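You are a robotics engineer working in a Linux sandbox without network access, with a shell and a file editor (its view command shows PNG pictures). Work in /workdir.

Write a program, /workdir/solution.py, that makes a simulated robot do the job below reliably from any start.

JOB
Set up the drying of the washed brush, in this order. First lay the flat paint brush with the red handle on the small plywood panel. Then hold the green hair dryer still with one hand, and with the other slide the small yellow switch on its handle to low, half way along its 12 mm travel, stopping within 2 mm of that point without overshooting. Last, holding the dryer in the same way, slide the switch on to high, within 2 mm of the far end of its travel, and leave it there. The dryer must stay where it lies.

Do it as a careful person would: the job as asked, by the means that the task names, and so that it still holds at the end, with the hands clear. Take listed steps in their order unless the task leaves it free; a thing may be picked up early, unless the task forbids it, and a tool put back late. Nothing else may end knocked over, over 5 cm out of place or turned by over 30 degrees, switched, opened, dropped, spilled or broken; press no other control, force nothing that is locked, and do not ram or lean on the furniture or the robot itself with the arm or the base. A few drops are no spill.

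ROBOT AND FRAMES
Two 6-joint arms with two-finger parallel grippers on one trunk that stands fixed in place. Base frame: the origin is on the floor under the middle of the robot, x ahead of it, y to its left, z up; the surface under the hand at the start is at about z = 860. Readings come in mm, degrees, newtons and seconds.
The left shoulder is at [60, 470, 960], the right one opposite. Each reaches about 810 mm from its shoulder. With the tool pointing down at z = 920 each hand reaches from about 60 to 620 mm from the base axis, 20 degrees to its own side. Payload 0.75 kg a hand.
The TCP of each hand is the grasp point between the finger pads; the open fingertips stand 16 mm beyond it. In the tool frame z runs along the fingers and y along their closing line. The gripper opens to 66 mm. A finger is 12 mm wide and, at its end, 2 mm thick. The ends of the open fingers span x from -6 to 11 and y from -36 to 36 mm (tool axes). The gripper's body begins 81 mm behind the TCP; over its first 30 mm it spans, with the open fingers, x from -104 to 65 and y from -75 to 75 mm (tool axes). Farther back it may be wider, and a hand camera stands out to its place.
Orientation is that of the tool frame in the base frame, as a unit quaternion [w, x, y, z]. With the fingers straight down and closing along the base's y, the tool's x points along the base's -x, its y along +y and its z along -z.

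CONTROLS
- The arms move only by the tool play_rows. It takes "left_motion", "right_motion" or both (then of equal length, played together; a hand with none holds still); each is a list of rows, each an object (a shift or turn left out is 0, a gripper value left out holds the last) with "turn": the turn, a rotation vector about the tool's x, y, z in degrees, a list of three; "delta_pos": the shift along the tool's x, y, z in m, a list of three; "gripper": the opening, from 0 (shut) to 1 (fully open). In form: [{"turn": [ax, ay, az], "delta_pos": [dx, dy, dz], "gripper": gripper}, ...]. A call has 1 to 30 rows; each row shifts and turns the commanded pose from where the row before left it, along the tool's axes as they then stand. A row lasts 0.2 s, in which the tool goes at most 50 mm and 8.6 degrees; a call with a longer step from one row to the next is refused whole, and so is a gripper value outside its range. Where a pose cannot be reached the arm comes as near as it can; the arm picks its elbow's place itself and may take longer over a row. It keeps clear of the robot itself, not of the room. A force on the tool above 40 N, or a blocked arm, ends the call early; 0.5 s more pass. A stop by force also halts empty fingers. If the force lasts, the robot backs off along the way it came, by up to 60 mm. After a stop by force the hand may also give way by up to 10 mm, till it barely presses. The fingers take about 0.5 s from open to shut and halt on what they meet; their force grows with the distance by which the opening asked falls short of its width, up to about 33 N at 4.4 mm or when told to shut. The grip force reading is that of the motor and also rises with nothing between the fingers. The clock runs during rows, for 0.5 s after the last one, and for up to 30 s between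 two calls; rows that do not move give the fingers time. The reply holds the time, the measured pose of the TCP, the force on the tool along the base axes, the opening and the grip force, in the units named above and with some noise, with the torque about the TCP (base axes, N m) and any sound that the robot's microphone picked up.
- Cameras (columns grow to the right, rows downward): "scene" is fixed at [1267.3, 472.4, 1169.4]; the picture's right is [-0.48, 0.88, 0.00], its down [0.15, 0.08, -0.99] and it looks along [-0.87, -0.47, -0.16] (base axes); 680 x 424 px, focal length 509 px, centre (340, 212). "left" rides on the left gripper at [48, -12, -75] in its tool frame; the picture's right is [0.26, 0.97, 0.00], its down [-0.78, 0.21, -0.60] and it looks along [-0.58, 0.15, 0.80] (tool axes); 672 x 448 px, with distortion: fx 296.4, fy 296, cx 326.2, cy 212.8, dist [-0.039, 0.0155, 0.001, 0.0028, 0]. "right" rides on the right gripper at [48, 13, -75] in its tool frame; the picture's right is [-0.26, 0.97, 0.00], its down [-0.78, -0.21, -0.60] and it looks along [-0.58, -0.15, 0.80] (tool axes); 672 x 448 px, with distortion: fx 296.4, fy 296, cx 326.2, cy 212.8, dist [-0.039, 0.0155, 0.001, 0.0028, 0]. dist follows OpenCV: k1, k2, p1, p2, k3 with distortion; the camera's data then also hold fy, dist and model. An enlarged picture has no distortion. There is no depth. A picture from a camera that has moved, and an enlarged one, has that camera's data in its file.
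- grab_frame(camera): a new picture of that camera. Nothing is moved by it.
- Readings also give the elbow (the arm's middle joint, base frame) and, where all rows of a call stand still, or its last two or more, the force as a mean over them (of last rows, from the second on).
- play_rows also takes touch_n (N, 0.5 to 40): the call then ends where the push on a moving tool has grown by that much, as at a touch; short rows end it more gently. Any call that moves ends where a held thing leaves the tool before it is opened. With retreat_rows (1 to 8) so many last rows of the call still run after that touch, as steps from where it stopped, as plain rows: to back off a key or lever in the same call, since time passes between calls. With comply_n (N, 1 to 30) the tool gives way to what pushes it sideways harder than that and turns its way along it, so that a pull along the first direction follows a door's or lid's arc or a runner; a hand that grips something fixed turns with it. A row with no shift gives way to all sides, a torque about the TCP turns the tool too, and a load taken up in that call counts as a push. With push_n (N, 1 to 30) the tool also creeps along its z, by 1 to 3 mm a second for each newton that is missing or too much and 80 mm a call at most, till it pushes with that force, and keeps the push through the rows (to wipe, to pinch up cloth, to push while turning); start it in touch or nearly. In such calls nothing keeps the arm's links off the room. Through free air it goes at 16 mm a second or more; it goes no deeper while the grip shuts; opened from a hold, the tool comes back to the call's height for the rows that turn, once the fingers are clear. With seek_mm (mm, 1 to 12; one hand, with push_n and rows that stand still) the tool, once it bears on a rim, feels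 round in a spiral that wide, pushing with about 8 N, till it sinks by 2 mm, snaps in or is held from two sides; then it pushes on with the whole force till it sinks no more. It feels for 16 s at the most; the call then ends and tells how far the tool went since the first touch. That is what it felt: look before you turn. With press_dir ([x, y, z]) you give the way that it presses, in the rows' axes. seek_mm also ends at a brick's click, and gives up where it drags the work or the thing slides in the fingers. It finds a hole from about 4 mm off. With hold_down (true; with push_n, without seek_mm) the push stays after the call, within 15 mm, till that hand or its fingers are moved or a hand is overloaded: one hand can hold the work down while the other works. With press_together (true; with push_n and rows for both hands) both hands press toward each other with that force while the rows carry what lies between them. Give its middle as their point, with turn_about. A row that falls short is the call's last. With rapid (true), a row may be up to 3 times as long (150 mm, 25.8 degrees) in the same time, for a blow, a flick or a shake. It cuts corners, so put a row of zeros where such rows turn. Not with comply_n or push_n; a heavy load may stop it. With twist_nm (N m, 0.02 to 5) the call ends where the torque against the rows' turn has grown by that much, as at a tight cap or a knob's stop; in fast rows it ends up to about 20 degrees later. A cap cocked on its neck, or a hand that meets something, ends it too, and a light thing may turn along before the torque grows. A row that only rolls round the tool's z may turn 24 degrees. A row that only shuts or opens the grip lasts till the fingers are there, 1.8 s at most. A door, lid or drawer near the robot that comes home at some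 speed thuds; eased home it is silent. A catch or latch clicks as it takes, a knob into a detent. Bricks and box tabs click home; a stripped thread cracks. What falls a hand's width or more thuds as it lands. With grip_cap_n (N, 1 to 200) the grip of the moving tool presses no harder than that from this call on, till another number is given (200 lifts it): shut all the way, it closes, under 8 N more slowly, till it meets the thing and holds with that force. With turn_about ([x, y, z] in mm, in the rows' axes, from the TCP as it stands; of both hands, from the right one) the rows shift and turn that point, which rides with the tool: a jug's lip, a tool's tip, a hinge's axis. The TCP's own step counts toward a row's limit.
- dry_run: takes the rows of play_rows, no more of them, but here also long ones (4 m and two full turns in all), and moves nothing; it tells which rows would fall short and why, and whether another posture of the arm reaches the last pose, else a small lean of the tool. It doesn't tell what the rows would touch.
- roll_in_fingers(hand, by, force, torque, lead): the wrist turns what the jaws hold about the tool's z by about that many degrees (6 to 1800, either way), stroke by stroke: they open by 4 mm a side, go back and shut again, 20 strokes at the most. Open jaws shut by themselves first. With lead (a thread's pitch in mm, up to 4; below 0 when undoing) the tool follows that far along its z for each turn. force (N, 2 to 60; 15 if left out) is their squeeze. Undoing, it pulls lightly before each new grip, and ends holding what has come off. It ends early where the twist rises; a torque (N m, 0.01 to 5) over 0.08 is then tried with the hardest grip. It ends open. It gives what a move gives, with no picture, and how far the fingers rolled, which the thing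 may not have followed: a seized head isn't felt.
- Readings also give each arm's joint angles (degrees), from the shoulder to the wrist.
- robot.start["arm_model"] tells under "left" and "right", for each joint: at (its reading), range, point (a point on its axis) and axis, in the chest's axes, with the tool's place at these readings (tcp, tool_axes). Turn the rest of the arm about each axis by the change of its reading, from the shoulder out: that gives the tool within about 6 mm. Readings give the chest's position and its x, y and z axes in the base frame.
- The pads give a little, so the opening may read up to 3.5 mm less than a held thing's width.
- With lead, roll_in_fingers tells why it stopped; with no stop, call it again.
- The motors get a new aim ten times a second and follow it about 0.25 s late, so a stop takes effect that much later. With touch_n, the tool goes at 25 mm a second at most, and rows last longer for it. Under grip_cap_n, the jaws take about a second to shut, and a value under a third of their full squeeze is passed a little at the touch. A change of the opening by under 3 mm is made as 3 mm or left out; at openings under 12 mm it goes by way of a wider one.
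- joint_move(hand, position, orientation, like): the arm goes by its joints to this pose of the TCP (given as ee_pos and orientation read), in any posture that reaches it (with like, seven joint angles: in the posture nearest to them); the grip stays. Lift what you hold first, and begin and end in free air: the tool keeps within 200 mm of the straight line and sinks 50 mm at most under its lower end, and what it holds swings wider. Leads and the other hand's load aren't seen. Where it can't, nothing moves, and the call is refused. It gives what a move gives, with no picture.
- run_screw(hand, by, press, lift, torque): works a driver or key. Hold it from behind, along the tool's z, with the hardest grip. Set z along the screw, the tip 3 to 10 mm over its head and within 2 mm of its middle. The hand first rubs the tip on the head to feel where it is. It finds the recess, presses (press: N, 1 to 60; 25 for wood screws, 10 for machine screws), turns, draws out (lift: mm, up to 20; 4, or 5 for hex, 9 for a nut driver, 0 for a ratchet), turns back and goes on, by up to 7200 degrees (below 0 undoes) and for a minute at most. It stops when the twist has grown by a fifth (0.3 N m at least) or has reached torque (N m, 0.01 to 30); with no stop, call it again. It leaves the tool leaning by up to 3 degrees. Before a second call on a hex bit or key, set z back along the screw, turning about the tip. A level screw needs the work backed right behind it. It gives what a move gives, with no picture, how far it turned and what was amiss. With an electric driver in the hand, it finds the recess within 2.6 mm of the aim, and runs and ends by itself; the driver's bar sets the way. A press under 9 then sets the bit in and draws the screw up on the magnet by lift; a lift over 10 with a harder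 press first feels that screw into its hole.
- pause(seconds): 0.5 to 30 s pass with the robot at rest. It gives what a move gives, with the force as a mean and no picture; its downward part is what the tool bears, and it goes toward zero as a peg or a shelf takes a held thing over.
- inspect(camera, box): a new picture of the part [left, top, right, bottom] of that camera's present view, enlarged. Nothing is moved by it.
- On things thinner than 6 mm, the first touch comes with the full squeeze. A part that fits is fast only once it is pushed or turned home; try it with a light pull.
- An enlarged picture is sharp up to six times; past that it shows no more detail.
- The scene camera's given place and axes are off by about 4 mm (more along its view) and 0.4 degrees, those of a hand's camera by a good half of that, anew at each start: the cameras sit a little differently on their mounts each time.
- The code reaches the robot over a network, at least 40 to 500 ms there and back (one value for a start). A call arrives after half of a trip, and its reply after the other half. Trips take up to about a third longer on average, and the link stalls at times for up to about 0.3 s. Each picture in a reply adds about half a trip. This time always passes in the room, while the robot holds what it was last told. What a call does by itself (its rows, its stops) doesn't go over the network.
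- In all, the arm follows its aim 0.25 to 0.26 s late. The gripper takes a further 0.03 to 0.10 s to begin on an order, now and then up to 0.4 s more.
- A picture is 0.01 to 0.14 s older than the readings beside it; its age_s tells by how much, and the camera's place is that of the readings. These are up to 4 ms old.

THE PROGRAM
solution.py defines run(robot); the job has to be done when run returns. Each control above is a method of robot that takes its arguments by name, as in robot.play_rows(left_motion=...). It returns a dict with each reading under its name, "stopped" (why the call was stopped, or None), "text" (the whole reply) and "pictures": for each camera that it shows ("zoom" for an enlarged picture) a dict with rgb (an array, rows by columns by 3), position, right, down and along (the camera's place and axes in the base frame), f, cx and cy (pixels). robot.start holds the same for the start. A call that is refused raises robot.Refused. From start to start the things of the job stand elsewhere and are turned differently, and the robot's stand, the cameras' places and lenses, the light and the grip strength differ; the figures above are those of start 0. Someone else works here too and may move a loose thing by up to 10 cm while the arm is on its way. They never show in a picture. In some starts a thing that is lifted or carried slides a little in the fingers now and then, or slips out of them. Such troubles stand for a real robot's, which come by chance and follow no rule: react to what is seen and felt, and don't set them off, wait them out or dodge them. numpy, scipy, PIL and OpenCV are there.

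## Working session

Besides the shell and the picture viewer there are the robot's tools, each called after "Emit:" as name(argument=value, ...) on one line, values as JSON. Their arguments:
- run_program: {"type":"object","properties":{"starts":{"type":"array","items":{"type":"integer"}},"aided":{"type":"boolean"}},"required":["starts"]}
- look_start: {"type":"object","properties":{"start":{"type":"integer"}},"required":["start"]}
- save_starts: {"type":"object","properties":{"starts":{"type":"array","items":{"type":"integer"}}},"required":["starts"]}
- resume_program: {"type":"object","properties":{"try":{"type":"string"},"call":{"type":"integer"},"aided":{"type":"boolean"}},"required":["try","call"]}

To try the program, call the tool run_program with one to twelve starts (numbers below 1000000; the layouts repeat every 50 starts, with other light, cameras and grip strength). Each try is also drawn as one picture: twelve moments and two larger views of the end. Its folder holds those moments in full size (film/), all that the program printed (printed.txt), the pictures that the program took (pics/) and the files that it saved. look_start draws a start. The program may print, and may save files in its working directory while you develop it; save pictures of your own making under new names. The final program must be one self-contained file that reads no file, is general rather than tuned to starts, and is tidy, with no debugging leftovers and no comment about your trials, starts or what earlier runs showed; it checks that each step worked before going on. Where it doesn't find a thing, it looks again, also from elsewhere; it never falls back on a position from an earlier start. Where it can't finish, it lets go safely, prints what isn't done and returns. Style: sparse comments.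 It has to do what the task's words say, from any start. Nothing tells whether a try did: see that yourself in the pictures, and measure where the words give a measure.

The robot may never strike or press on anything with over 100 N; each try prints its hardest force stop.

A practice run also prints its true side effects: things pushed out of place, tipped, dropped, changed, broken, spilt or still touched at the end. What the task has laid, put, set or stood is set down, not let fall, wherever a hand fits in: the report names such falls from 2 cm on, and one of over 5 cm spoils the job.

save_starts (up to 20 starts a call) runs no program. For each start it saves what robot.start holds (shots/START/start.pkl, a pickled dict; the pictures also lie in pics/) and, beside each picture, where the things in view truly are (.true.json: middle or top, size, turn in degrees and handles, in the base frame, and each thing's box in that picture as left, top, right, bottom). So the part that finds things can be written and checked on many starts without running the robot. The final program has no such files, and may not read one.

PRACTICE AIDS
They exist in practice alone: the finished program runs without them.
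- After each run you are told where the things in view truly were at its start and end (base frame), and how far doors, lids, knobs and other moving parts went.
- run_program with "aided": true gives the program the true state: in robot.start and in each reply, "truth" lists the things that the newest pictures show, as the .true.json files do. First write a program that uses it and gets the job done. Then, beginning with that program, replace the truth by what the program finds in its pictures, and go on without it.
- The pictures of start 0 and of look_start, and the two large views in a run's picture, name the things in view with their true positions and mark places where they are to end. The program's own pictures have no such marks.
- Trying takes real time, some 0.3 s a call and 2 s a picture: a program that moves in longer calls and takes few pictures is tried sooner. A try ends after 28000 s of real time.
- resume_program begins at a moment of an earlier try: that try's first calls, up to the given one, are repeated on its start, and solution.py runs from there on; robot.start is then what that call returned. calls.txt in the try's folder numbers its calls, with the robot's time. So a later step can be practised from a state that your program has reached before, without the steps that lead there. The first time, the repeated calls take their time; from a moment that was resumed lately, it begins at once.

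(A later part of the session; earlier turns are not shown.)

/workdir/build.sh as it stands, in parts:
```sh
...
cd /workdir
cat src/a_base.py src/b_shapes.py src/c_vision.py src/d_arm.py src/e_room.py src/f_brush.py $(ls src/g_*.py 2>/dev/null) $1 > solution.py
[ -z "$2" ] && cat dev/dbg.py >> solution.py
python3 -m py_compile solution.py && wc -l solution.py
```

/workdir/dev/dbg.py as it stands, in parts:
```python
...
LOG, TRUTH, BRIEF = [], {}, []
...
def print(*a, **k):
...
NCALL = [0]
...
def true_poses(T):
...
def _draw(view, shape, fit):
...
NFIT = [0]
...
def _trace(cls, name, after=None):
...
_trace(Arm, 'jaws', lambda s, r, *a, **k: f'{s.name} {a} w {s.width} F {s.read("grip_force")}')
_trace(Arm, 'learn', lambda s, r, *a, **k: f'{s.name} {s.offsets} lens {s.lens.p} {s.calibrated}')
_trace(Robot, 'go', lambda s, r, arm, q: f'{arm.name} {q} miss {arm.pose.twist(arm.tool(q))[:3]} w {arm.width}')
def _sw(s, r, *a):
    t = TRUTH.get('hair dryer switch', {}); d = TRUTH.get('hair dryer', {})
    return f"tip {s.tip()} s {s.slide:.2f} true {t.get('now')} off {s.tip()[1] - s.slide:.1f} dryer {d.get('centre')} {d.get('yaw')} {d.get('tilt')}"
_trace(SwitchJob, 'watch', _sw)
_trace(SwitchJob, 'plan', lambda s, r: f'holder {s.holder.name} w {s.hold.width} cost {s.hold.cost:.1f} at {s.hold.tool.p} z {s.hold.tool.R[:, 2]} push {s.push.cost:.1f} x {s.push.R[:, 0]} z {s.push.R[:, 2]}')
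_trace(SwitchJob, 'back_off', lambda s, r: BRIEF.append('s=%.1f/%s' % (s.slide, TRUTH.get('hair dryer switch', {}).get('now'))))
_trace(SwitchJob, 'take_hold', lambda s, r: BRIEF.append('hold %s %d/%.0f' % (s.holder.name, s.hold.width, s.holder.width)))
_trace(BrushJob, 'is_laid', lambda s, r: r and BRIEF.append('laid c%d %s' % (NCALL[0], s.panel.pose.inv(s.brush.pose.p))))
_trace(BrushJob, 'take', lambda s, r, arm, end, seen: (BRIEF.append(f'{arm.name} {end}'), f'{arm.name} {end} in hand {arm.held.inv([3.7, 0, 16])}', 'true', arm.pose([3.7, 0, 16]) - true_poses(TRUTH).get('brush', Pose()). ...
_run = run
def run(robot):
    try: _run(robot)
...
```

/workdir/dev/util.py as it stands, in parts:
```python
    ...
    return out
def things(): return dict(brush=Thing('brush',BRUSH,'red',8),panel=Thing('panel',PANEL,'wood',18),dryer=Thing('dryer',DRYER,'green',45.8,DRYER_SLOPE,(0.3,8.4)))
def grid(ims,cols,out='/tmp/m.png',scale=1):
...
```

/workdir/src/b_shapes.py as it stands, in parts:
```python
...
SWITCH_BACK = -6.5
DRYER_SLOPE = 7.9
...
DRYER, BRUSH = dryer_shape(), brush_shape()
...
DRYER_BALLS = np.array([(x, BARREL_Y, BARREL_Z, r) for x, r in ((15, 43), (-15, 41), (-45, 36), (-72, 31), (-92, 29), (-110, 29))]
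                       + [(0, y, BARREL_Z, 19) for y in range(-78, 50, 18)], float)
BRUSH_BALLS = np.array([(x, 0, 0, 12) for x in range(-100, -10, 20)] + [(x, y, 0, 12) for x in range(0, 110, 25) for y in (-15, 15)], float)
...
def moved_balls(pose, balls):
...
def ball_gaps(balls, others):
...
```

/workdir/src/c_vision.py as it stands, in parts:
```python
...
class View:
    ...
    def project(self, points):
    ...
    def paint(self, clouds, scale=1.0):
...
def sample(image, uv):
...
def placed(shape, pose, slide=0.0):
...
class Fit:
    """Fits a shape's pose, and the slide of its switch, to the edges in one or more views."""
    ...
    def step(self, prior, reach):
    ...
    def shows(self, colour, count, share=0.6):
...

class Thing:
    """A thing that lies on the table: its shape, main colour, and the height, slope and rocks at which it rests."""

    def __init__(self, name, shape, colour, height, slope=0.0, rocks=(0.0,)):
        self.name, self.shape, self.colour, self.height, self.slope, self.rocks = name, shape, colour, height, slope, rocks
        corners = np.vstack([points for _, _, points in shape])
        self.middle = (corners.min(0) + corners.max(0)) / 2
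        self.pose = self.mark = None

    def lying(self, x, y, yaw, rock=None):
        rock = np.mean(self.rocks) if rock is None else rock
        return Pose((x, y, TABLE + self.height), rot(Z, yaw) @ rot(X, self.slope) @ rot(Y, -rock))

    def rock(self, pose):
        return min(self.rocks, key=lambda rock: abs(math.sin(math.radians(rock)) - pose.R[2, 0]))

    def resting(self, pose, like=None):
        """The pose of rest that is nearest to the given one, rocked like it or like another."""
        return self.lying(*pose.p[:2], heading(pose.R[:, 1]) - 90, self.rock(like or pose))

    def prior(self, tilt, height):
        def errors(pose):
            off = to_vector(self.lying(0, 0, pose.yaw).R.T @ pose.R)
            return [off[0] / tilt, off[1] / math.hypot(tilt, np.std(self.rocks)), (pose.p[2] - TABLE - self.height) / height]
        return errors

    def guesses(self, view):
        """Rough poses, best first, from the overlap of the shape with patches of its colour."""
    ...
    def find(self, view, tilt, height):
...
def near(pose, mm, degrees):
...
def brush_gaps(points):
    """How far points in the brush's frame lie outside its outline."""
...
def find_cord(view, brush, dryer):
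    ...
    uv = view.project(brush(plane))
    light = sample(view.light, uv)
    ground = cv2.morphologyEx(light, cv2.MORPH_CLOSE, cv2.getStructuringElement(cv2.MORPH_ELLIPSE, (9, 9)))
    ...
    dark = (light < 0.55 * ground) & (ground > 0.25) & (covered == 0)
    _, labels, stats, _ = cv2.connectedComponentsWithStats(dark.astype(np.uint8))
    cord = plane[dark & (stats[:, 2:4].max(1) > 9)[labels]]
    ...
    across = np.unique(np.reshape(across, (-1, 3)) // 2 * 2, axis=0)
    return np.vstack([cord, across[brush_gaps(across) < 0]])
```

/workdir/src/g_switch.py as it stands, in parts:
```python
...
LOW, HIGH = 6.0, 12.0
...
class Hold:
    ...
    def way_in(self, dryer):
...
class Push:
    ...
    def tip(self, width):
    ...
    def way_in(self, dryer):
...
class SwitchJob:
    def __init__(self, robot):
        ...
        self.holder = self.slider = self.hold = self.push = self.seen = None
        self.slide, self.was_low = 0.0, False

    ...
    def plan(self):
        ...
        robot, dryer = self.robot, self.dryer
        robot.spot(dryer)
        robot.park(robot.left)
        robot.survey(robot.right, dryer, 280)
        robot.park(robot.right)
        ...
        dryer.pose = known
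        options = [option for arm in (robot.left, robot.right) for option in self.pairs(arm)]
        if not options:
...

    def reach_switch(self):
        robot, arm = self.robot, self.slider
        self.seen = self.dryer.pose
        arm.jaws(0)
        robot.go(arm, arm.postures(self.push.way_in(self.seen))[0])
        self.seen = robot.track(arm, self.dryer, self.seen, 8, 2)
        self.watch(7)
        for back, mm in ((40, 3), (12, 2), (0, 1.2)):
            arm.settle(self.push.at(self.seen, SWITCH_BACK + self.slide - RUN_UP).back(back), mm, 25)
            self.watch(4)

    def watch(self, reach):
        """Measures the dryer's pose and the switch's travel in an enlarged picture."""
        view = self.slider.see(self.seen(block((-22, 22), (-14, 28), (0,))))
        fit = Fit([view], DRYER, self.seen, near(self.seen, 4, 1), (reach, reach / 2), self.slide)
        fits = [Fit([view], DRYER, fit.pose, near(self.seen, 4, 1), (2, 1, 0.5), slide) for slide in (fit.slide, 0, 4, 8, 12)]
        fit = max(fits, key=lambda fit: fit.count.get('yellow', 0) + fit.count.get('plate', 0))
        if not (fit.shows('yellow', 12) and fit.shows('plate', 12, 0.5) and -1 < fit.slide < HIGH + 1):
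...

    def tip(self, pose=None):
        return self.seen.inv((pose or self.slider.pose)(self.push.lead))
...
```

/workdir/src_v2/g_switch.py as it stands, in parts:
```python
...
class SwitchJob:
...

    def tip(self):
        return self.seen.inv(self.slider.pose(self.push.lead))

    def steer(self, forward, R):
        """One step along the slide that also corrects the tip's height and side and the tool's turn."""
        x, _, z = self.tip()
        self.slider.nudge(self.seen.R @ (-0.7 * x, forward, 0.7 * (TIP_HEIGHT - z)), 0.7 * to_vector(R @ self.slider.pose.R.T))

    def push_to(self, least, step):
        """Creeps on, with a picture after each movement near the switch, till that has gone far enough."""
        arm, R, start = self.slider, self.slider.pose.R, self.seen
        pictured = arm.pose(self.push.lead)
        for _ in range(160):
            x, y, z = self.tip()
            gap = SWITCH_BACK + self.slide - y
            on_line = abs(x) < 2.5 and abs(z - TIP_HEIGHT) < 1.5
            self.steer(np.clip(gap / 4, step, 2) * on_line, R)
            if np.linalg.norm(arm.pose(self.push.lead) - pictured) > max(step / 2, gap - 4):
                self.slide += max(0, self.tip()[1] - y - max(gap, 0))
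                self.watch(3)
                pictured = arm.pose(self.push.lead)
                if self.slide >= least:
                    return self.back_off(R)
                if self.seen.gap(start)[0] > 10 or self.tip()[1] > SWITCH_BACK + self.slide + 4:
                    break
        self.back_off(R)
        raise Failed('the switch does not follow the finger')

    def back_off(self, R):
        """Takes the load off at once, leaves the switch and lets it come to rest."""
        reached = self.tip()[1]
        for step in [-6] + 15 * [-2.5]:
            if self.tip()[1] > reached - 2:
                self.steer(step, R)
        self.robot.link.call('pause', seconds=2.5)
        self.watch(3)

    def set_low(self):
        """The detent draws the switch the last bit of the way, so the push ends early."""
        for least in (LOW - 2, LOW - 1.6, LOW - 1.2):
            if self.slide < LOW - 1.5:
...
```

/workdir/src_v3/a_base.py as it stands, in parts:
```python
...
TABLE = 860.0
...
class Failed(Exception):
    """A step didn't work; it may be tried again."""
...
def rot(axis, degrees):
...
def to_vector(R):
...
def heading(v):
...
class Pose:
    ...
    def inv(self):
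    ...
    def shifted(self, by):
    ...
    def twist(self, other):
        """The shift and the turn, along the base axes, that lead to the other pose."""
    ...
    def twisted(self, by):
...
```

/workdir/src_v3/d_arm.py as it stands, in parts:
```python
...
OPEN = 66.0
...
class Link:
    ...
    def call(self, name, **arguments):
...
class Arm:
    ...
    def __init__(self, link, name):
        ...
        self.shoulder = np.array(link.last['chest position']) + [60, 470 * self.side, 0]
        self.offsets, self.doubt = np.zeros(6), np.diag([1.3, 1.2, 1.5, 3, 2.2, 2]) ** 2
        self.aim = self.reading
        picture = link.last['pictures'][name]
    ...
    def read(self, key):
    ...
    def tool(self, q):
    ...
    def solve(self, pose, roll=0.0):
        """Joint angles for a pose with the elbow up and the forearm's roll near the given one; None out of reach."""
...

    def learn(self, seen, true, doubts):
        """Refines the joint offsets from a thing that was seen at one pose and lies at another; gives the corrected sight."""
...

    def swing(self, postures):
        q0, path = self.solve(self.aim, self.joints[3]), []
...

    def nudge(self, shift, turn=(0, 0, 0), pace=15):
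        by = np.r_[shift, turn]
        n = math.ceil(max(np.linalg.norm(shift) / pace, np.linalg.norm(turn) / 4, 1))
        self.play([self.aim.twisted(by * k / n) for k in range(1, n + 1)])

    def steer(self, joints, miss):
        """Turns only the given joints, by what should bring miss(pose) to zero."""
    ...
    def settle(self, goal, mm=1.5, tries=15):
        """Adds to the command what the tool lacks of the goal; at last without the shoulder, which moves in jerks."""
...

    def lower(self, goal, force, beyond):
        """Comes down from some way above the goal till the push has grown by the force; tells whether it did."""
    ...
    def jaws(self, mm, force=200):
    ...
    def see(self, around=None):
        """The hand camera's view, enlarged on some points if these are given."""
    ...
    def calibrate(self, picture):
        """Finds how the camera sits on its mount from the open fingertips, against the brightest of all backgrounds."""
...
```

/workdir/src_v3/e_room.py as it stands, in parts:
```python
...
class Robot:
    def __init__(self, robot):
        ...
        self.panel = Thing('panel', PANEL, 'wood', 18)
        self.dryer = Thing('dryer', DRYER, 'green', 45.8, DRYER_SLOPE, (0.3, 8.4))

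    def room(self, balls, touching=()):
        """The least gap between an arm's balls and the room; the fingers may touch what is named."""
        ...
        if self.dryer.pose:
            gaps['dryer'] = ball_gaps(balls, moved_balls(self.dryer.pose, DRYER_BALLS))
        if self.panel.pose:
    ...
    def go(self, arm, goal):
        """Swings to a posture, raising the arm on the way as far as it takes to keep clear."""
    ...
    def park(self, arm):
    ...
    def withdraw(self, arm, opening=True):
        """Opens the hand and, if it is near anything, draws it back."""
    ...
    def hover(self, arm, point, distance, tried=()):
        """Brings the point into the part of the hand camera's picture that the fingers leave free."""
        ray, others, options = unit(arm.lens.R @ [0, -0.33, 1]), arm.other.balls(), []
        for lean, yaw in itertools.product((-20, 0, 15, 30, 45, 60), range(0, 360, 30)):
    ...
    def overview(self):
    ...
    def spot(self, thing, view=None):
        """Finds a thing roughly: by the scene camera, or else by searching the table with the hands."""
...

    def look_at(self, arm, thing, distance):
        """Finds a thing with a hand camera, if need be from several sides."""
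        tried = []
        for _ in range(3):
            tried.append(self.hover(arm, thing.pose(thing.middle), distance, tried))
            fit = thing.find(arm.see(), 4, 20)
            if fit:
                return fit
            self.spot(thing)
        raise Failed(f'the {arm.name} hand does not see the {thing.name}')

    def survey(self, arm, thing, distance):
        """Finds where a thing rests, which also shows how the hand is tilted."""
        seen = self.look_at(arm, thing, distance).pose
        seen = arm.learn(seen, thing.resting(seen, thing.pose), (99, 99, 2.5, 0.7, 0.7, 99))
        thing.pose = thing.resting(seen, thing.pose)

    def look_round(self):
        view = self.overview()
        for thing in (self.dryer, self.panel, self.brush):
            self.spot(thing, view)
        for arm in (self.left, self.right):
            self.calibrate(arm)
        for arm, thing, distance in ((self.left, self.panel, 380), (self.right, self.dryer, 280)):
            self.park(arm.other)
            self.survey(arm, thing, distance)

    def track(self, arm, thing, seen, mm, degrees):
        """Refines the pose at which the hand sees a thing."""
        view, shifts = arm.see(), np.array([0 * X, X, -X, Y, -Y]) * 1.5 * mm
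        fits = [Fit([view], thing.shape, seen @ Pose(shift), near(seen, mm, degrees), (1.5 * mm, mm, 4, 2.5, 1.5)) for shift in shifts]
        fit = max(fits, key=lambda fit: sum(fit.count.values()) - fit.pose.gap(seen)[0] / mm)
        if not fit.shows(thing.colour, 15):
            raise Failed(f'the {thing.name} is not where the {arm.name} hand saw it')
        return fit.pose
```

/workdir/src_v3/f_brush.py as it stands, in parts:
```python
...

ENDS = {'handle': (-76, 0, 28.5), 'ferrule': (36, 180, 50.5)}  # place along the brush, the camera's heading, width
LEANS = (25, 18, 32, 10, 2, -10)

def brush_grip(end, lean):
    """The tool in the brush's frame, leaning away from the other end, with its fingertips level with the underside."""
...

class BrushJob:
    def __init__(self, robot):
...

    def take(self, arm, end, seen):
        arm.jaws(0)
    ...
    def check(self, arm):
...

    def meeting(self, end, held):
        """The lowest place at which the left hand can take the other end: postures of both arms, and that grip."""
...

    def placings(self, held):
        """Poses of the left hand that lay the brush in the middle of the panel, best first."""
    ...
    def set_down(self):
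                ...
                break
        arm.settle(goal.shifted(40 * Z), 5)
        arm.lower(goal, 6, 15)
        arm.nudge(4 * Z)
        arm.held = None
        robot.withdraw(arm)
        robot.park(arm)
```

View /tmp/m.png

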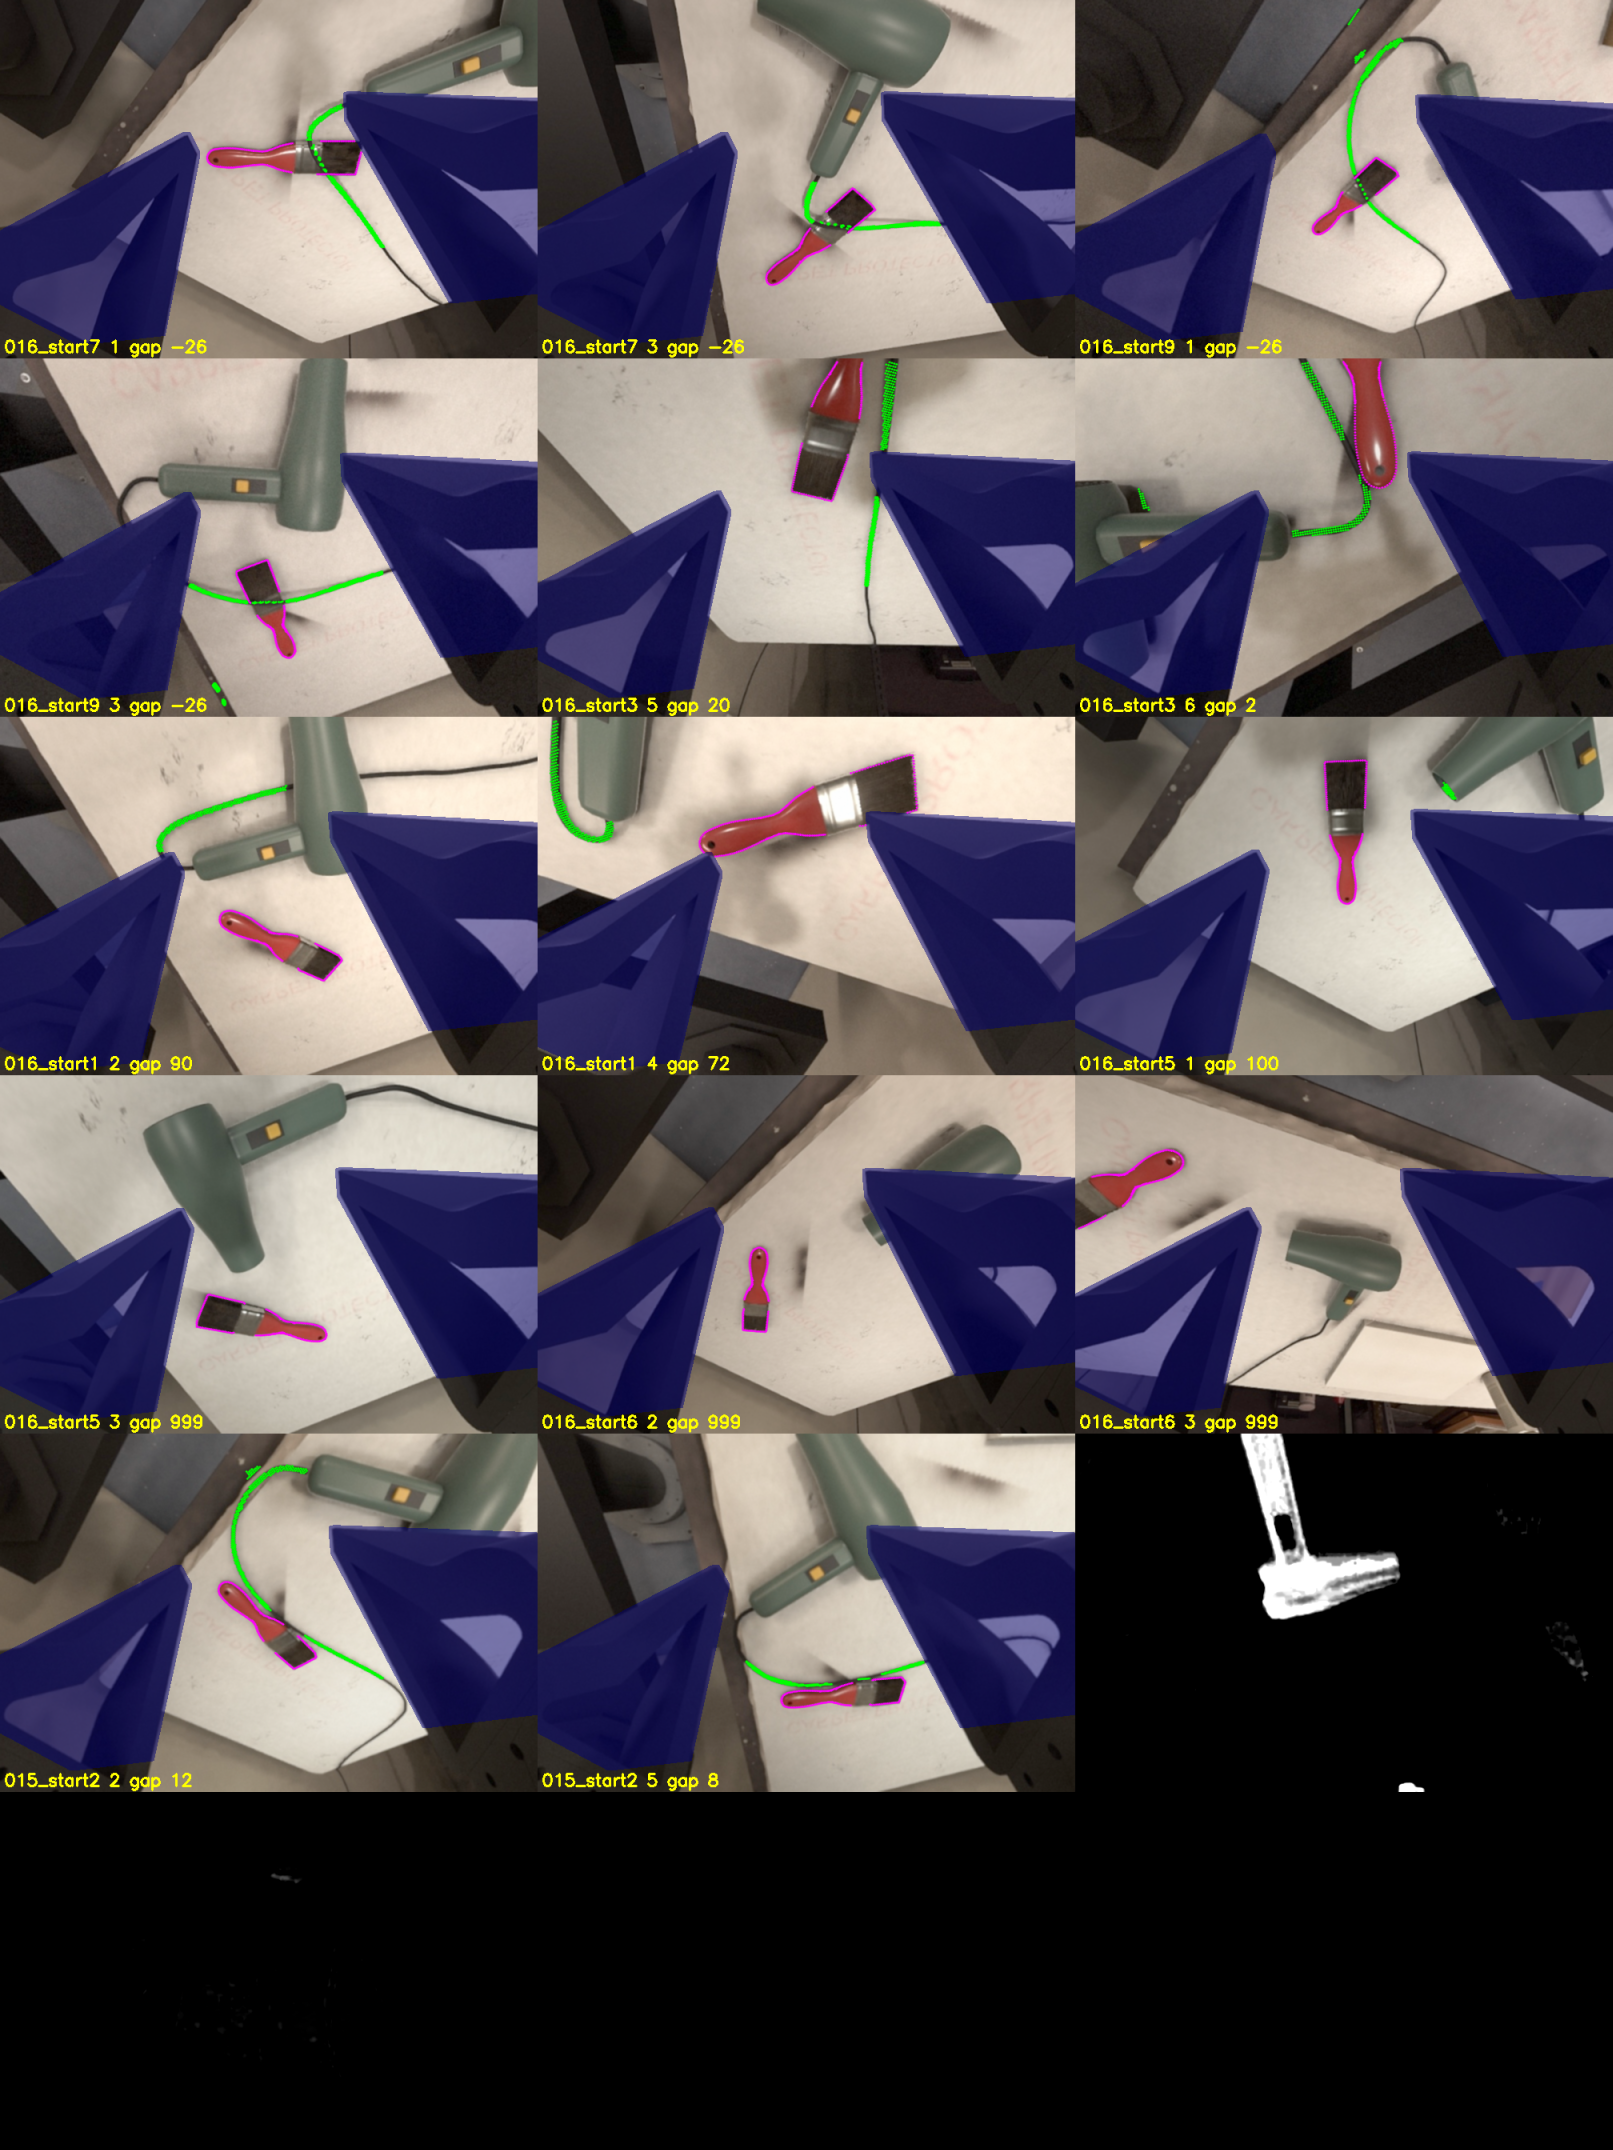

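```bash
cd /workdir; python3 - <<'E'
def sub(s,a,b,n=1):
    assert s.count(a)>=1,a
    return s.replace(a,b)
def cut(s,a,b,new):
    i=s.index(a); j=s.index(b,i) if b else len(s)
    return s[:i]+new+s[j:]
# ---- vision
s=open('src/c_vision.py').read()
s=cut(s,'class Thing:','    def guesses','''class Thing:
    """A thing that lies on the table: its shape, main colour, height and slope, and how far it may rock to one side."""

    def __init__(self, name, shape, colour, height, slope=0.0, rock=0.0):
        self.name, self.shape, self.colour, self.height, self.slope, self.rock = name, shape, colour, height, slope, rock
        corners = np.vstack([points for _, _, points in shape])
        self.middle = (corners.min(0) + corners.max(0)) / 2
        self.pose = self.mark = None

    def lying(self, x, y, yaw):
        return Pose((x, y, TABLE + self.height), rot(Z, yaw) @ rot(X, self.slope) @ rot(Y, -self.rock / 2))

    def resting(self, pose):
        return self.lying(*pose.p[:2], heading(pose.R[:, 1]) - 90)

    def prior(self, tilt, height):
        def errors(pose):
            off = to_vector(self.resting(pose).R.T @ pose.R)
            return [off[0] / tilt, off[1] / math.hypot(tilt, self.rock / 2), (pose.p[2] - TABLE - self.height) / height]
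        return errors

''')
s=cut(s,"    light = sample(view.light, uv)","    _, labels, stats, _",'''    covered = sample(view.hidden | view.paint(placed(DRYER, dryer) + placed(BRUSH, brush)), uv)
    covered = cv2.dilate(covered | ((uv < 0) | (uv > view.size)).any(2), np.ones((3, 3), np.uint8)) > 0
    light = sample(view.light, uv)
    light[covered] = np.median(light[~covered])
    ground = cv2.morphologyEx(light, cv2.MORPH_CLOSE, cv2.getStructuringElement(cv2.MORPH_ELLIPSE, (9, 9)))
    dark = (light < 0.45 * ground) & (ground > 0.3) & ~covered
''')
s=sub(s,"    return np.vstack([cord, across[brush_gaps(across) < 0]])","    return np.vstack([cord, across[brush_gaps(across) < 0], 1000 * Y])")
open('src/c_vision.py','w').write(s)

# ---- arm
s=open('src/d_arm.py').read()
s=sub(s,"        self.offsets, self.doubt = np.zeros(6), np.diag([1.3, 1.2, 1.5, 3, 2.2, 2]) ** 2\n","        self.offsets = np.zeros(6)\n")
s=cut(s,"    def learn(","    def swing(",'''    def slope(self, pose):
        """How a pose that rides with the tool shifts and turns with each joint."""
        q = self.joints
        return np.column_stack([pose.twist(self.tool(q + 0.1 * e) @ self.tool(q).inv @ pose) / 0.1 for e in np.eye(6)])

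    def play(self, poses, pace=30, turn=8):
        """Leads the commanded pose through poses that are given as they would be read."""
        path = []
        for a, b in zip([self.aim] + poses, poses):
            n = math.ceil(max(*np.divide(a.gap(b), (pace, turn)), 1))
            path += [a.twisted(a.twist(b) * k / n) for k in range(1, n + 1)]
        for i in range(0, len(path), 30):
            part = path[i:i + 30]
            steps = [a.inv @ b for a, b in zip([self.aim] + part, part)]
            rows = [{'delta_pos': list(step.p / 1000), 'turn': list(to_vector(step.R))} for step in steps]
            stopped = self.link.call('play_rows', **{self.name + '_motion': rows})['stopped']
            self.aim = self.reading if stopped else part[-1]
            if stopped:
                raise Failed(f'the {self.name} arm was stopped: {stopped}')

''')
s=cut(s,"    def nudge(","    def steer(",'''    def nudge(self, shift, turn=(0, 0, 0), pace=15):
        self.play([self.aim.twisted(np.r_[shift, turn])], pace, 4)

''')
s=cut(s,"    def steer(","    def lower(",'''    def settle(self, goal, mm, tries=15):
        """Adds to the command what the tool lacks of the goal; at last without the shoulder, which moves in jerks."""
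        for _ in range(tries):
            miss = self.pose.twist(goal)
            far, turned = self.pose.gap(goal)
            if far < mm and turned < 2.5:
                return
            if not np.less(self.aim.gap(self.reading), (40, 8)).all():
                self.play([self.reading])
                break
            if far < 4.5 and turned < 2.5:
                weight = np.array([1, 1, 1, 0.5, 0.5, 0.5])
                slope = self.slope(self.pose) * weight[:, None] * [1, 0, 1, 1, 1, 1]
                turns = np.linalg.solve(slope.T @ slope + 0.2 * np.eye(6), slope.T @ (weight * miss))
                self.play([self.aim @ self.tool(self.joints).inv @ self.tool(self.joints + turns)])
            else:
                self.nudge(0.8 * miss[:3], 0.8 * miss[3:])
        if np.linalg.norm(self.pose.p - goal.p) > mm + 3:
            raise Failed(f'the {self.name} hand does not get to its place')

''')
open('src/d_arm.py','w').write(s)

# ---- room
s=open('src/e_room.py').read()
s=sub(s,"Thing('dryer', DRYER, 'green', 45.8, DRYER_SLOPE, (0.3, 8.4))\n","Thing('dryer', DRYER, 'green', 47, DRYER_SLOPE, 8.6)\n        self.doubt = np.diag([1.3, 1.2, 1.5, 3, 2.2, 2] * 2 + [0] * 6) ** 2  # of both arms' joint offsets and a thing's pose\n")
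s=sub(s,"[0, -0.33, 1]","[0, -0.29, 1]")
s=cut(s,"    def look_at(",None,'''    def look_at(self, arm, thing, distance):
        """Finds a thing with a hand camera, if need be from several sides; gives the view and the pose seen."""
        self.park(arm.other)
        tried = []
        for _ in range(3):
            tried.append(self.hover(arm, thing.pose(thing.middle), distance, tried))
            view = arm.see()
            fit = thing.find(view, 3, 15)
            if fit and np.linalg.norm((fit.pose(thing.middle) - thing.pose(thing.middle))[:2]) < 45:
                return view, fit.pose
            if fit:
                thing.pose, tried = thing.resting(fit.pose), []
            else:
                self.spot(thing)
        raise Failed(f'the {arm.name} hand does not see the {thing.name}')

    def assume(self, thing, seen):
        """Forgets all about a thing's pose but that it rests on the table."""
        thing.pose = thing.resting(seen)
        axes = np.kron(np.eye(2), rot(Z, thing.pose.yaw)) * [100, 100, 2, 0.4, 0.4 + thing.rock / 2, 30]
        self.doubt[12:] = self.doubt[:, 12:] = 0
        self.doubt[12:, 12:] = axes @ axes.T

    def learn(self, arm, thing, seen):
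        """Refines the joint offsets and the thing's pose from a sight of it, unless that is too far off."""
        slope = np.hstack([arm.slope(seen) * (arm is each) for each in (self.left, self.right)] + [-np.eye(6)])
        self.doubt[:12, :12] += 0.2 ** 2 * np.eye(12)
        weight = np.linalg.inv(slope @ self.doubt @ slope.T + np.diag([1.5, 1.5, 2, 0.8, 0.8, 0.8]) ** 2)
        miss, gain = seen.twist(thing.pose), self.doubt @ slope.T @ weight
        if miss @ weight @ miss > 35:
            return False
        left, right, own = np.split(gain @ miss, 3)
        self.left.offsets, self.right.offsets = self.left.offsets + left, self.right.offsets + right
        thing.pose = thing.pose.twisted(own)
        self.doubt -= gain @ slope @ self.doubt
        return True

    def survey(self, thing, distance, *arms):
        """Finds where a thing rests, which also shows how far the hands are from their readings."""
        for k, arm in enumerate(arms):
            seen = self.look_at(arm, thing, distance)[1]
            if not (k and self.learn(arm, thing, seen)):
                self.assume(thing, seen)
                self.learn(arm, thing, seen)

    def look_round(self):
        view = self.overview()
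        for thing in (self.dryer, self.panel):
            self.spot(thing, view)
        for arm in (self.left, self.right):
            self.calibrate(arm)
        self.survey(self.panel, 380, self.left)
        self.survey(self.dryer, 300, self.left, self.right)

    def track(self, arm, thing, seen, mm, degrees):
        """Refines the pose at which the hand sees a thing."""
        view, shifts = arm.see(), np.array([0 * X, X, -X, Y, -Y]) * 1.5 * mm
        fits = [Fit([view], thing.shape, seen @ Pose(shift), near(seen, mm, degrees), (1.5 * mm, mm, 4, 2.5, 1.5)) for shift in shifts]
        fit = max(fits, key=lambda fit: sum(fit.count.values()) - fit.pose.gap(seen)[0] / mm)
        if not (fit.shows(thing.colour, 15) or fit.shows('yellow', 15) and fit.shows('plate', 15)):
            raise Failed(f'the {thing.name} is not where the {arm.name} hand saw it')
        return fit.pose


''')
open('src/e_room.py','w').write(s)

# ---- brush
s=open('src/f_brush.py').read()
s=cut(s,"ENDS = {","def brush_grip",'''ENDS = {'handle': (-76, 0, 30.3), 'ferrule': (36, 180, 50.5)}  # place along the brush, the camera's heading, width
LEANS = (25, 18, 32, 10, 2, -10)


''')
s=cut(s,"class BrushJob:","    def take(",'''def finger_gap(cord, end, opening):
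    """How far the cord keeps from the fingertips and the space between them."""
    return np.maximum(abs(cord[:, 0] - ENDS[end][0]) - 8, abs(cord[:, 1]) - opening / 2 - 2).min()


def pulls(cord, end):
    """Level shifts that draw the brush out from under the cord, with their costs, best first."""
    found, width = [], ENDS[end][2]
    least = min(finger_gap(cord, end, width), 8) - 1
    for angle in range(0, 360, 15):
        swept = under = brush_gaps(cord) < 6
        for mm in range(0, 201, 10):
            shift = mm * rot(Z, angle)[:, 0]
            gaps = brush_gaps(cord - shift)
            swept = swept | (gaps < 0)
            if finger_gap(cord - shift, end, width) < least:
                break
            if gaps.min() > (15 if mm else 7):
                found.append((mm / 50 + np.sum(swept & ~under) / 40, shift))
                break
    return sorted(found, key=lambda option: option[0]) + [(20, 0 * X)]


class BrushJob:
    def __init__(self, robot):
        self.robot, self.brush, self.panel = robot, robot.brush, robot.panel
        self.left, self.right = robot.left, robot.right
        self.end, self.laid = None, False

    def run(self):
        for _ in range(10):
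            try:
                if not (self.left.held or self.right.held):
                    self.pick()
                if self.right.held:
                    self.hand_over()
                self.set_down()
                self.check_laid()
                return
            except Failed as trouble:
                print(f'Brush: {trouble}.')
                self.recover()
        raise Failed('the brush could not be brought to the panel')

    def recover(self):
        for arm in (self.left, self.right):
            if arm.width < 8:
                arm.held = None
            if not arm.held:
                with contextlib.suppress(Failed):
                    self.robot.withdraw(arm)
                    self.robot.park(arm)

    def give_up(self):
        """Puts a brush that is still held back where it lay, and takes the hands away."""
        self.recover()
        for arm in (self.left, self.right):
            with contextlib.suppress(Failed):
                if arm.held:
                    goal = self.brush.pose @ arm.held.inv
                    for q in arm.postures([goal.shifted(45 * Z)]) or ():
                        self.robot.go(arm, q)
                    self.release(arm, arm.pose.shifted((goal.p - arm.pose.p) * Z))

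    def check_laid(self):
        view, panel = self.robot.look_at(self.left, self.panel, 380)
        self.panel.pose = self.brush.pose = self.panel.resting(panel)
        fit = self.brush.find(view, 2, 20)
        if fit is None or (abs(panel.inv(fit.pose([(-100, 0, 0), (100, 20, 0), (100, -20, 0)]))) > (128, 103, 35)).any():
            raise Failed('the brush does not lie on the panel')
        self.laid = True

    def grips(self, arm, seen, cord):
        """Ways to take the brush, best first: the end, the grip, the opening, and the pull that frees it."""
        options = []
        for end, (_, _, width) in ENDS.items():
            opening = np.clip(2 * finger_gap(cord, end, 0) - 8, width + 12, min(OPEN, width + 20))
            crowded, ways_out = max(0, 4 - finger_gap(cord, end, opening)) / 2, pulls(cord, end)
            for lean, turn in itertools.product(LEANS, (0, -8, 8)):
                grip = brush_grip(end, lean).twisted([0, 0, 0, 0, 0, turn])
                for cost, pull in ways_out:
                    out = seen @ Pose(pull + 8 * Z) @ grip
                    postures = arm.postures(way_in(seen @ grip) + [out, out.shifted(45 * Z)])
                    if postures is None:
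                        continue
                    gap = min(self.robot.room(arm.balls(q, opening), ('table', 'panel')) for q in postures)
                    pushed = ball_gaps(moved_balls(seen @ Pose(pull), BRUSH_BALLS), self.robot.dryer_balls()).min()
                    if gap > 6 and (pushed > 10 or not pull.any()):
                        cost += max(map(arm.strain, postures)) + abs(lean - 22) / 8 + abs(turn) / 3 + max(0, 30 - gap) / 6
                        options.append((cost + crowded + (end == 'ferrule'), end, grip, opening, pull))
                        break
        return [option[1:] for option in sorted(options, key=lambda option: option[0])]

    def pick(self):
        robot = self.robot
        robot.spot(self.brush)
        for arm in (self.left, self.right) if self.brush.pose.p[1] > -120 else (self.right,):
            view, seen = robot.look_at(arm, self.brush, 390)
            self.brush.pose = seen
            for end, grip, opening, pull in self.grips(arm, seen, find_cord(view, seen, robot.dryer.pose)):
                if self.placings(grip.inv) if arm is self.left else self.meeting(end, grip.inv):
                    return self.lift(arm, end, grip, opening, pull)
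        raise Failed('neither hand has a way to take the brush')

    def lift(self, arm, end, grip, opening, pull):
        robot, seen = self.robot, self.brush.pose
        robot.go(arm, arm.postures(way_in(seen @ grip))[0])
        for pose, mm in zip(way_in(grip), (8, 4)):
            arm.settle(seen @ pose, 3)
            seen = robot.track(arm, self.brush, seen, mm, 1.5)
        if not np.less(seen.gap(self.brush.pose), (25, 10)).all():
            raise Failed('the brush has been moved')
        arm.jaws(opening)
        arm.settle((seen @ grip).shifted(28 * Z), 2.5)
        if arm.lower(seen @ grip, 6, 6):
            arm.nudge(6 * Z)
        self.take(arm, end, seen)
        start = arm.pose.shifted(8 * Z)
        for share in np.linspace(0, 1, 1 + math.ceil(np.linalg.norm(pull) / 25))[1:]:
            arm.settle(start.shifted(share * (seen.R @ pull) * [1, 1, 0]), 7)
        arm.nudge(45 * Z, pace=10)
        self.check(arm)

''')
s=cut(s,"    def meeting(","    def placings(",'''    def takings(self, end, brush, giving):
        """Ways for the left hand to take an end of the brush from the right one: cost, first posture and grip."""
        left, others = self.left, self.right.balls(giving, OPEN)
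        for lean in (10, 16, 22, 28, 34, 42):
            grip = brush_grip(end, lean)
            postures = left.postures(way_in(brush @ grip))
            if postures:
                balls = np.vstack([left.balls(q, OPEN) for q in postures])
                gap, apart = self.robot.room(balls), ball_gaps(balls, others).min()
                if gap > 5 and apart > 10:
                    tight = max(0, 40 - apart) / 6 + max(0, 25 - gap) / 2 + max(0, 65 - postures[0][2]) / 12
                    yield max(map(left.strain, postures)) + tight + abs(lean - 22) / 12, postures[0], grip

    def meeting(self, end, held):
        """The lowest good place for the left hand to take the other end: the postures of both arms, and that end."""
        other, options = next(name for name in ENDS if name != end), []
        for z in range(50, 160, 15):
            for x, y, turn in itertools.product((370, 420, 470), (-60, 0, 60, 120), (-20, 0, 20)):
                brush = Pose((x, y, TABLE + z), rot(Z, 90 + ENDS[end][1] + turn))
                giving = self.right.postures([brush @ held.inv, (brush @ held.inv).back(60)])
                if giving and self.robot.room(self.right.balls(giving[0], OPEN, held)) > 25:
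                    cost = max(map(self.right.strain, giving)) + abs(x - 430) / 100 + z / 40
                    options += [(cost + more, giving[0], taking, other) for more, taking, _ in self.takings(other, brush, giving[0])]
            best = min(options, key=lambda option: option[0], default=None)
            if best and best[0] < 2 + z / 40:
                break
        return best and best[1:]

    def hand_over(self):
        robot, left, right = self.robot, self.left, self.right
        plan = self.meeting(self.end, right.held)
        if plan is None:
            raise Failed('there is no place for the hands to meet')
        giving, taking, end = plan
        robot.go(right, giving)
        right.settle(right.tool(giving), 5)
        self.check(right)
        robot.go(left, taking)
        seen = robot.track(left, self.brush, right.pose @ right.held, 12, 3)
        right.held = right.pose.inv @ seen
        options = list(self.takings(end, seen, right.joints))
        if not options:
            raise Failed('the left hand cannot reach the brush')
        grip = min(options, key=lambda option: option[0])[2]
        for pose in way_in(grip)[:2]:
            left.settle(seen @ pose, 3)
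            seen = robot.track(left, self.brush, seen, 5, 2)
        self.check(right)
        left.settle((seen @ grip).back(-2), 1.5)
        self.take(left, end, seen)
        right.held = None
        robot.withdraw(right)
        robot.park(right)
        self.check(left)

''')
s=cut(s,"        arm.settle(goal.shifted(40 * Z), 5)",None,'''        arm.settle(goal.shifted(40 * Z), 5)
        self.release(arm, goal)

    def release(self, arm, goal):
        arm.lower(goal, 6, 15)
        arm.nudge(5 * Z)
        arm.held = None
        self.robot.withdraw(arm)
        self.robot.park(arm)


''')
open('src/f_brush.py','w').write(s)
s=open('src/e_room.py').read()
s=sub(s,"            gaps['dryer'] = ball_gaps(balls, moved_balls(self.dryer.pose, DRYER_BALLS))","            gaps['dryer'] = ball_gaps(balls, self.dryer_balls())")
s=sub(s,"    def room(self",'''    def dryer_balls(self):
        return moved_balls(self.dryer.pose, DRYER_BALLS)

    def room(self''')
open('src/e_room.py','w').write(s)

# ---- switch
s=open('src/g_switch.py').read()
s=cut(s,"        robot.spot(dryer)\n","        options = [option for arm","        robot.spot(dryer)\n        robot.survey(dryer, 300, robot.right, robot.left)\n")
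s=cut(s,"    def reach_switch(","    def watch(",'''    def reach_switch(self):
        """Sets the pushing fingertip just behind the switch, lower than its top."""
        robot, arm, push = self.robot, self.slider, self.push
        self.seen, self.width = self.dryer.pose, push.width
        arm.jaws(self.width)
        robot.go(arm, arm.postures(push.way_in(self.seen))[0])
        self.seen = robot.track(arm, self.dryer, self.seen, 8, 2)
        self.watch(7)
        for back, mm in ((40, 3), (14, 2.5), (0, 1.8), (0, 1.5), (0, 1.5)):
            arm.settle((self.seen @ push.tool).back(back), mm)
            self.watch(4)
            x, y, z = self.seen.inv(arm.pose(push.tip(self.width))) - push.tool(push.tip(self.width))
            if abs(x) < 2.5 and abs(y) < 2.5 and z < 2:
                return
        raise Failed('the finger does not get behind the switch')

''')
s=cut(s,"    def tip(self, pose=None)",None,'''    def tip(self):
        return self.seen.inv(self.slider.pose(self.push.tip(self.width)))

    def advance(self, mm):
        """Moves the pushing finger along the slide, by no less than the grip's smallest step."""
        self.width = np.clip(self.width + self.push.way * math.copysign(max(2 * abs(mm), 3.1), mm), 12.5, OPEN)
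        self.slider.jaws(self.width)

    def push_to(self, goal, short):
        """Pushes in even steps, looking after each, till the switch is near its goal; then leaves it to come to rest."""
        start, gap = self.seen, SWITCH_BACK + self.slide - self.tip()[1]
        self.advance(gap + 1)
        for _ in range(8):
            self.watch(4)
            rest = goal - self.slide
            if rest < short or self.seen.gap(start)[0] > 8 or self.tip()[1] > SWITCH_BACK + self.slide + 6:
                break
            self.advance(rest / max(1, rest // 1.6))
        self.advance(-3)
        self.robot.link.call('pause', seconds=2.5)
        self.watch(4)

    def set_low(self):
        for _ in range(3):
            if self.slide < LOW - 1.4:
                self.push_to(LOW - 0.2, 0.9)
        if self.slide < LOW - 1.8:
            raise Failed('the switch does not stay at low')
        if self.slide > LOW + 2:
            print(f'Not done: the switch went past low, to {self.slide:.1f} mm.')
        self.was_low = True

    def set_high(self):
        for _ in range(3):
            if self.slide < HIGH - 1.2:
                self.push_to(HIGH, 0.9)
        if self.slide < HIGH - 1.8:
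            raise Failed('the switch does not stay at high')


''')
s=sub(s,"        self.slide, self.was_low = 0.0, False","        self.slide, self.width, self.was_low = 0.0, OPEN, False")
open('src/g_switch.py','w').write(s)

s=open('dev/dbg.py').read()
s=sub(s,"_trace(Arm, 'learn', lambda s, r, *a, **k: f'{s.name} {s.offsets} lens {s.lens.p} {s.calibrated}')","_trace(Robot, 'learn', lambda s, r, arm, t, seen: f'{r} {arm.name} {t.name} L {s.left.offsets} R {s.right.offsets} up {np.degrees(t.pose.R[2, :2])} err {true_poses(TRUTH).get(t.name, Pose()).twist(t.pose)} lens {arm.lens.p} {arm.calibrated}')")
s=sub(s,"push {s.push.cost:.1f} x {s.push.R[:, 0]} z {s.push.R[:, 2]}","push {s.push.way} {s.push.cost:.1f} x {s.push.tool.R[:, 0]} z {s.push.tool.R[:, 2]}")
s=sub(s,"_trace(SwitchJob, 'back_off'","_trace(SwitchJob, 'push_to'")
s=sub(s,"lambda s, r: BRIEF.append('s=%.1f/%s'","lambda s, r, *a: BRIEF.append('s=%.1f/%s'")
s=cut(s,"_trace(BrushJob, 'is_laid'","_trace(BrushJob, 'take'","_trace(BrushJob, 'check_laid', lambda s, r: BRIEF.append('laid c%d' % NCALL[0]))\n_trace(BrushJob, 'lift', lambda s, r, arm, end, grip, opening, pull: (pull.any() and BRIEF.append(f'pull {pull[:2]}'), opening))\n")
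s=sub(s,'''return f"tip {s.tip()} s''','''return f"w {s.width:.1f}/{s.slider.width} tip {s.tip()} s''')
s=sub(s,"_run = run\n",'''_cord = find_cord
def find_cord(view, brush, dryer):
    C = _cord(view, brush, dryer); im = _draw(view, BRUSH, None)
    for u in view.project(brush(C[:-1])): cv2.circle(im, tuple(int(k) for k in u * 8), 6, (0, 255, 0), -1, cv2.LINE_AA, 3)
    cv2.imwrite('f%03d_cord.jpg' % NFIT[0], im[..., ::-1]); print('  cord gap', brush_gaps(C).min(), {e: finger_gap(C, e, ENDS[e][2]) for e in ENDS}); return C
_run = run
''')
open('dev/dbg.py','w').write(s)
s=open('dev/util.py').read()
s=sub(s,"45.8,DRYER_SLOPE,(0.3,8.4)","47,DRYER_SLOPE,8.6")
open('dev/util.py','w').write(s)
E
cat dev/m3.py; sed -i 's/t.pose=t.resting(tp\[t.name\])/t.pose=tp[t.name]/' /tmp/plan2.py; ./build.sh dev/m3.py; python3 /tmp/cord.py 016_start7 016_start3 015_start2 016_start5
```

```text
def run(robot):
    r = Robot(robot)
    view = r.overview()
    for t in (r.dryer, r.panel, r.brush): r.spot(t, view)
    for arm in (r.left, r.right): r.calibrate(arm)
    r.park(r.right); r.survey(r.left, r.panel, 380)
    SwitchJob(r).run()
    print('done')
1413 solution.py
```

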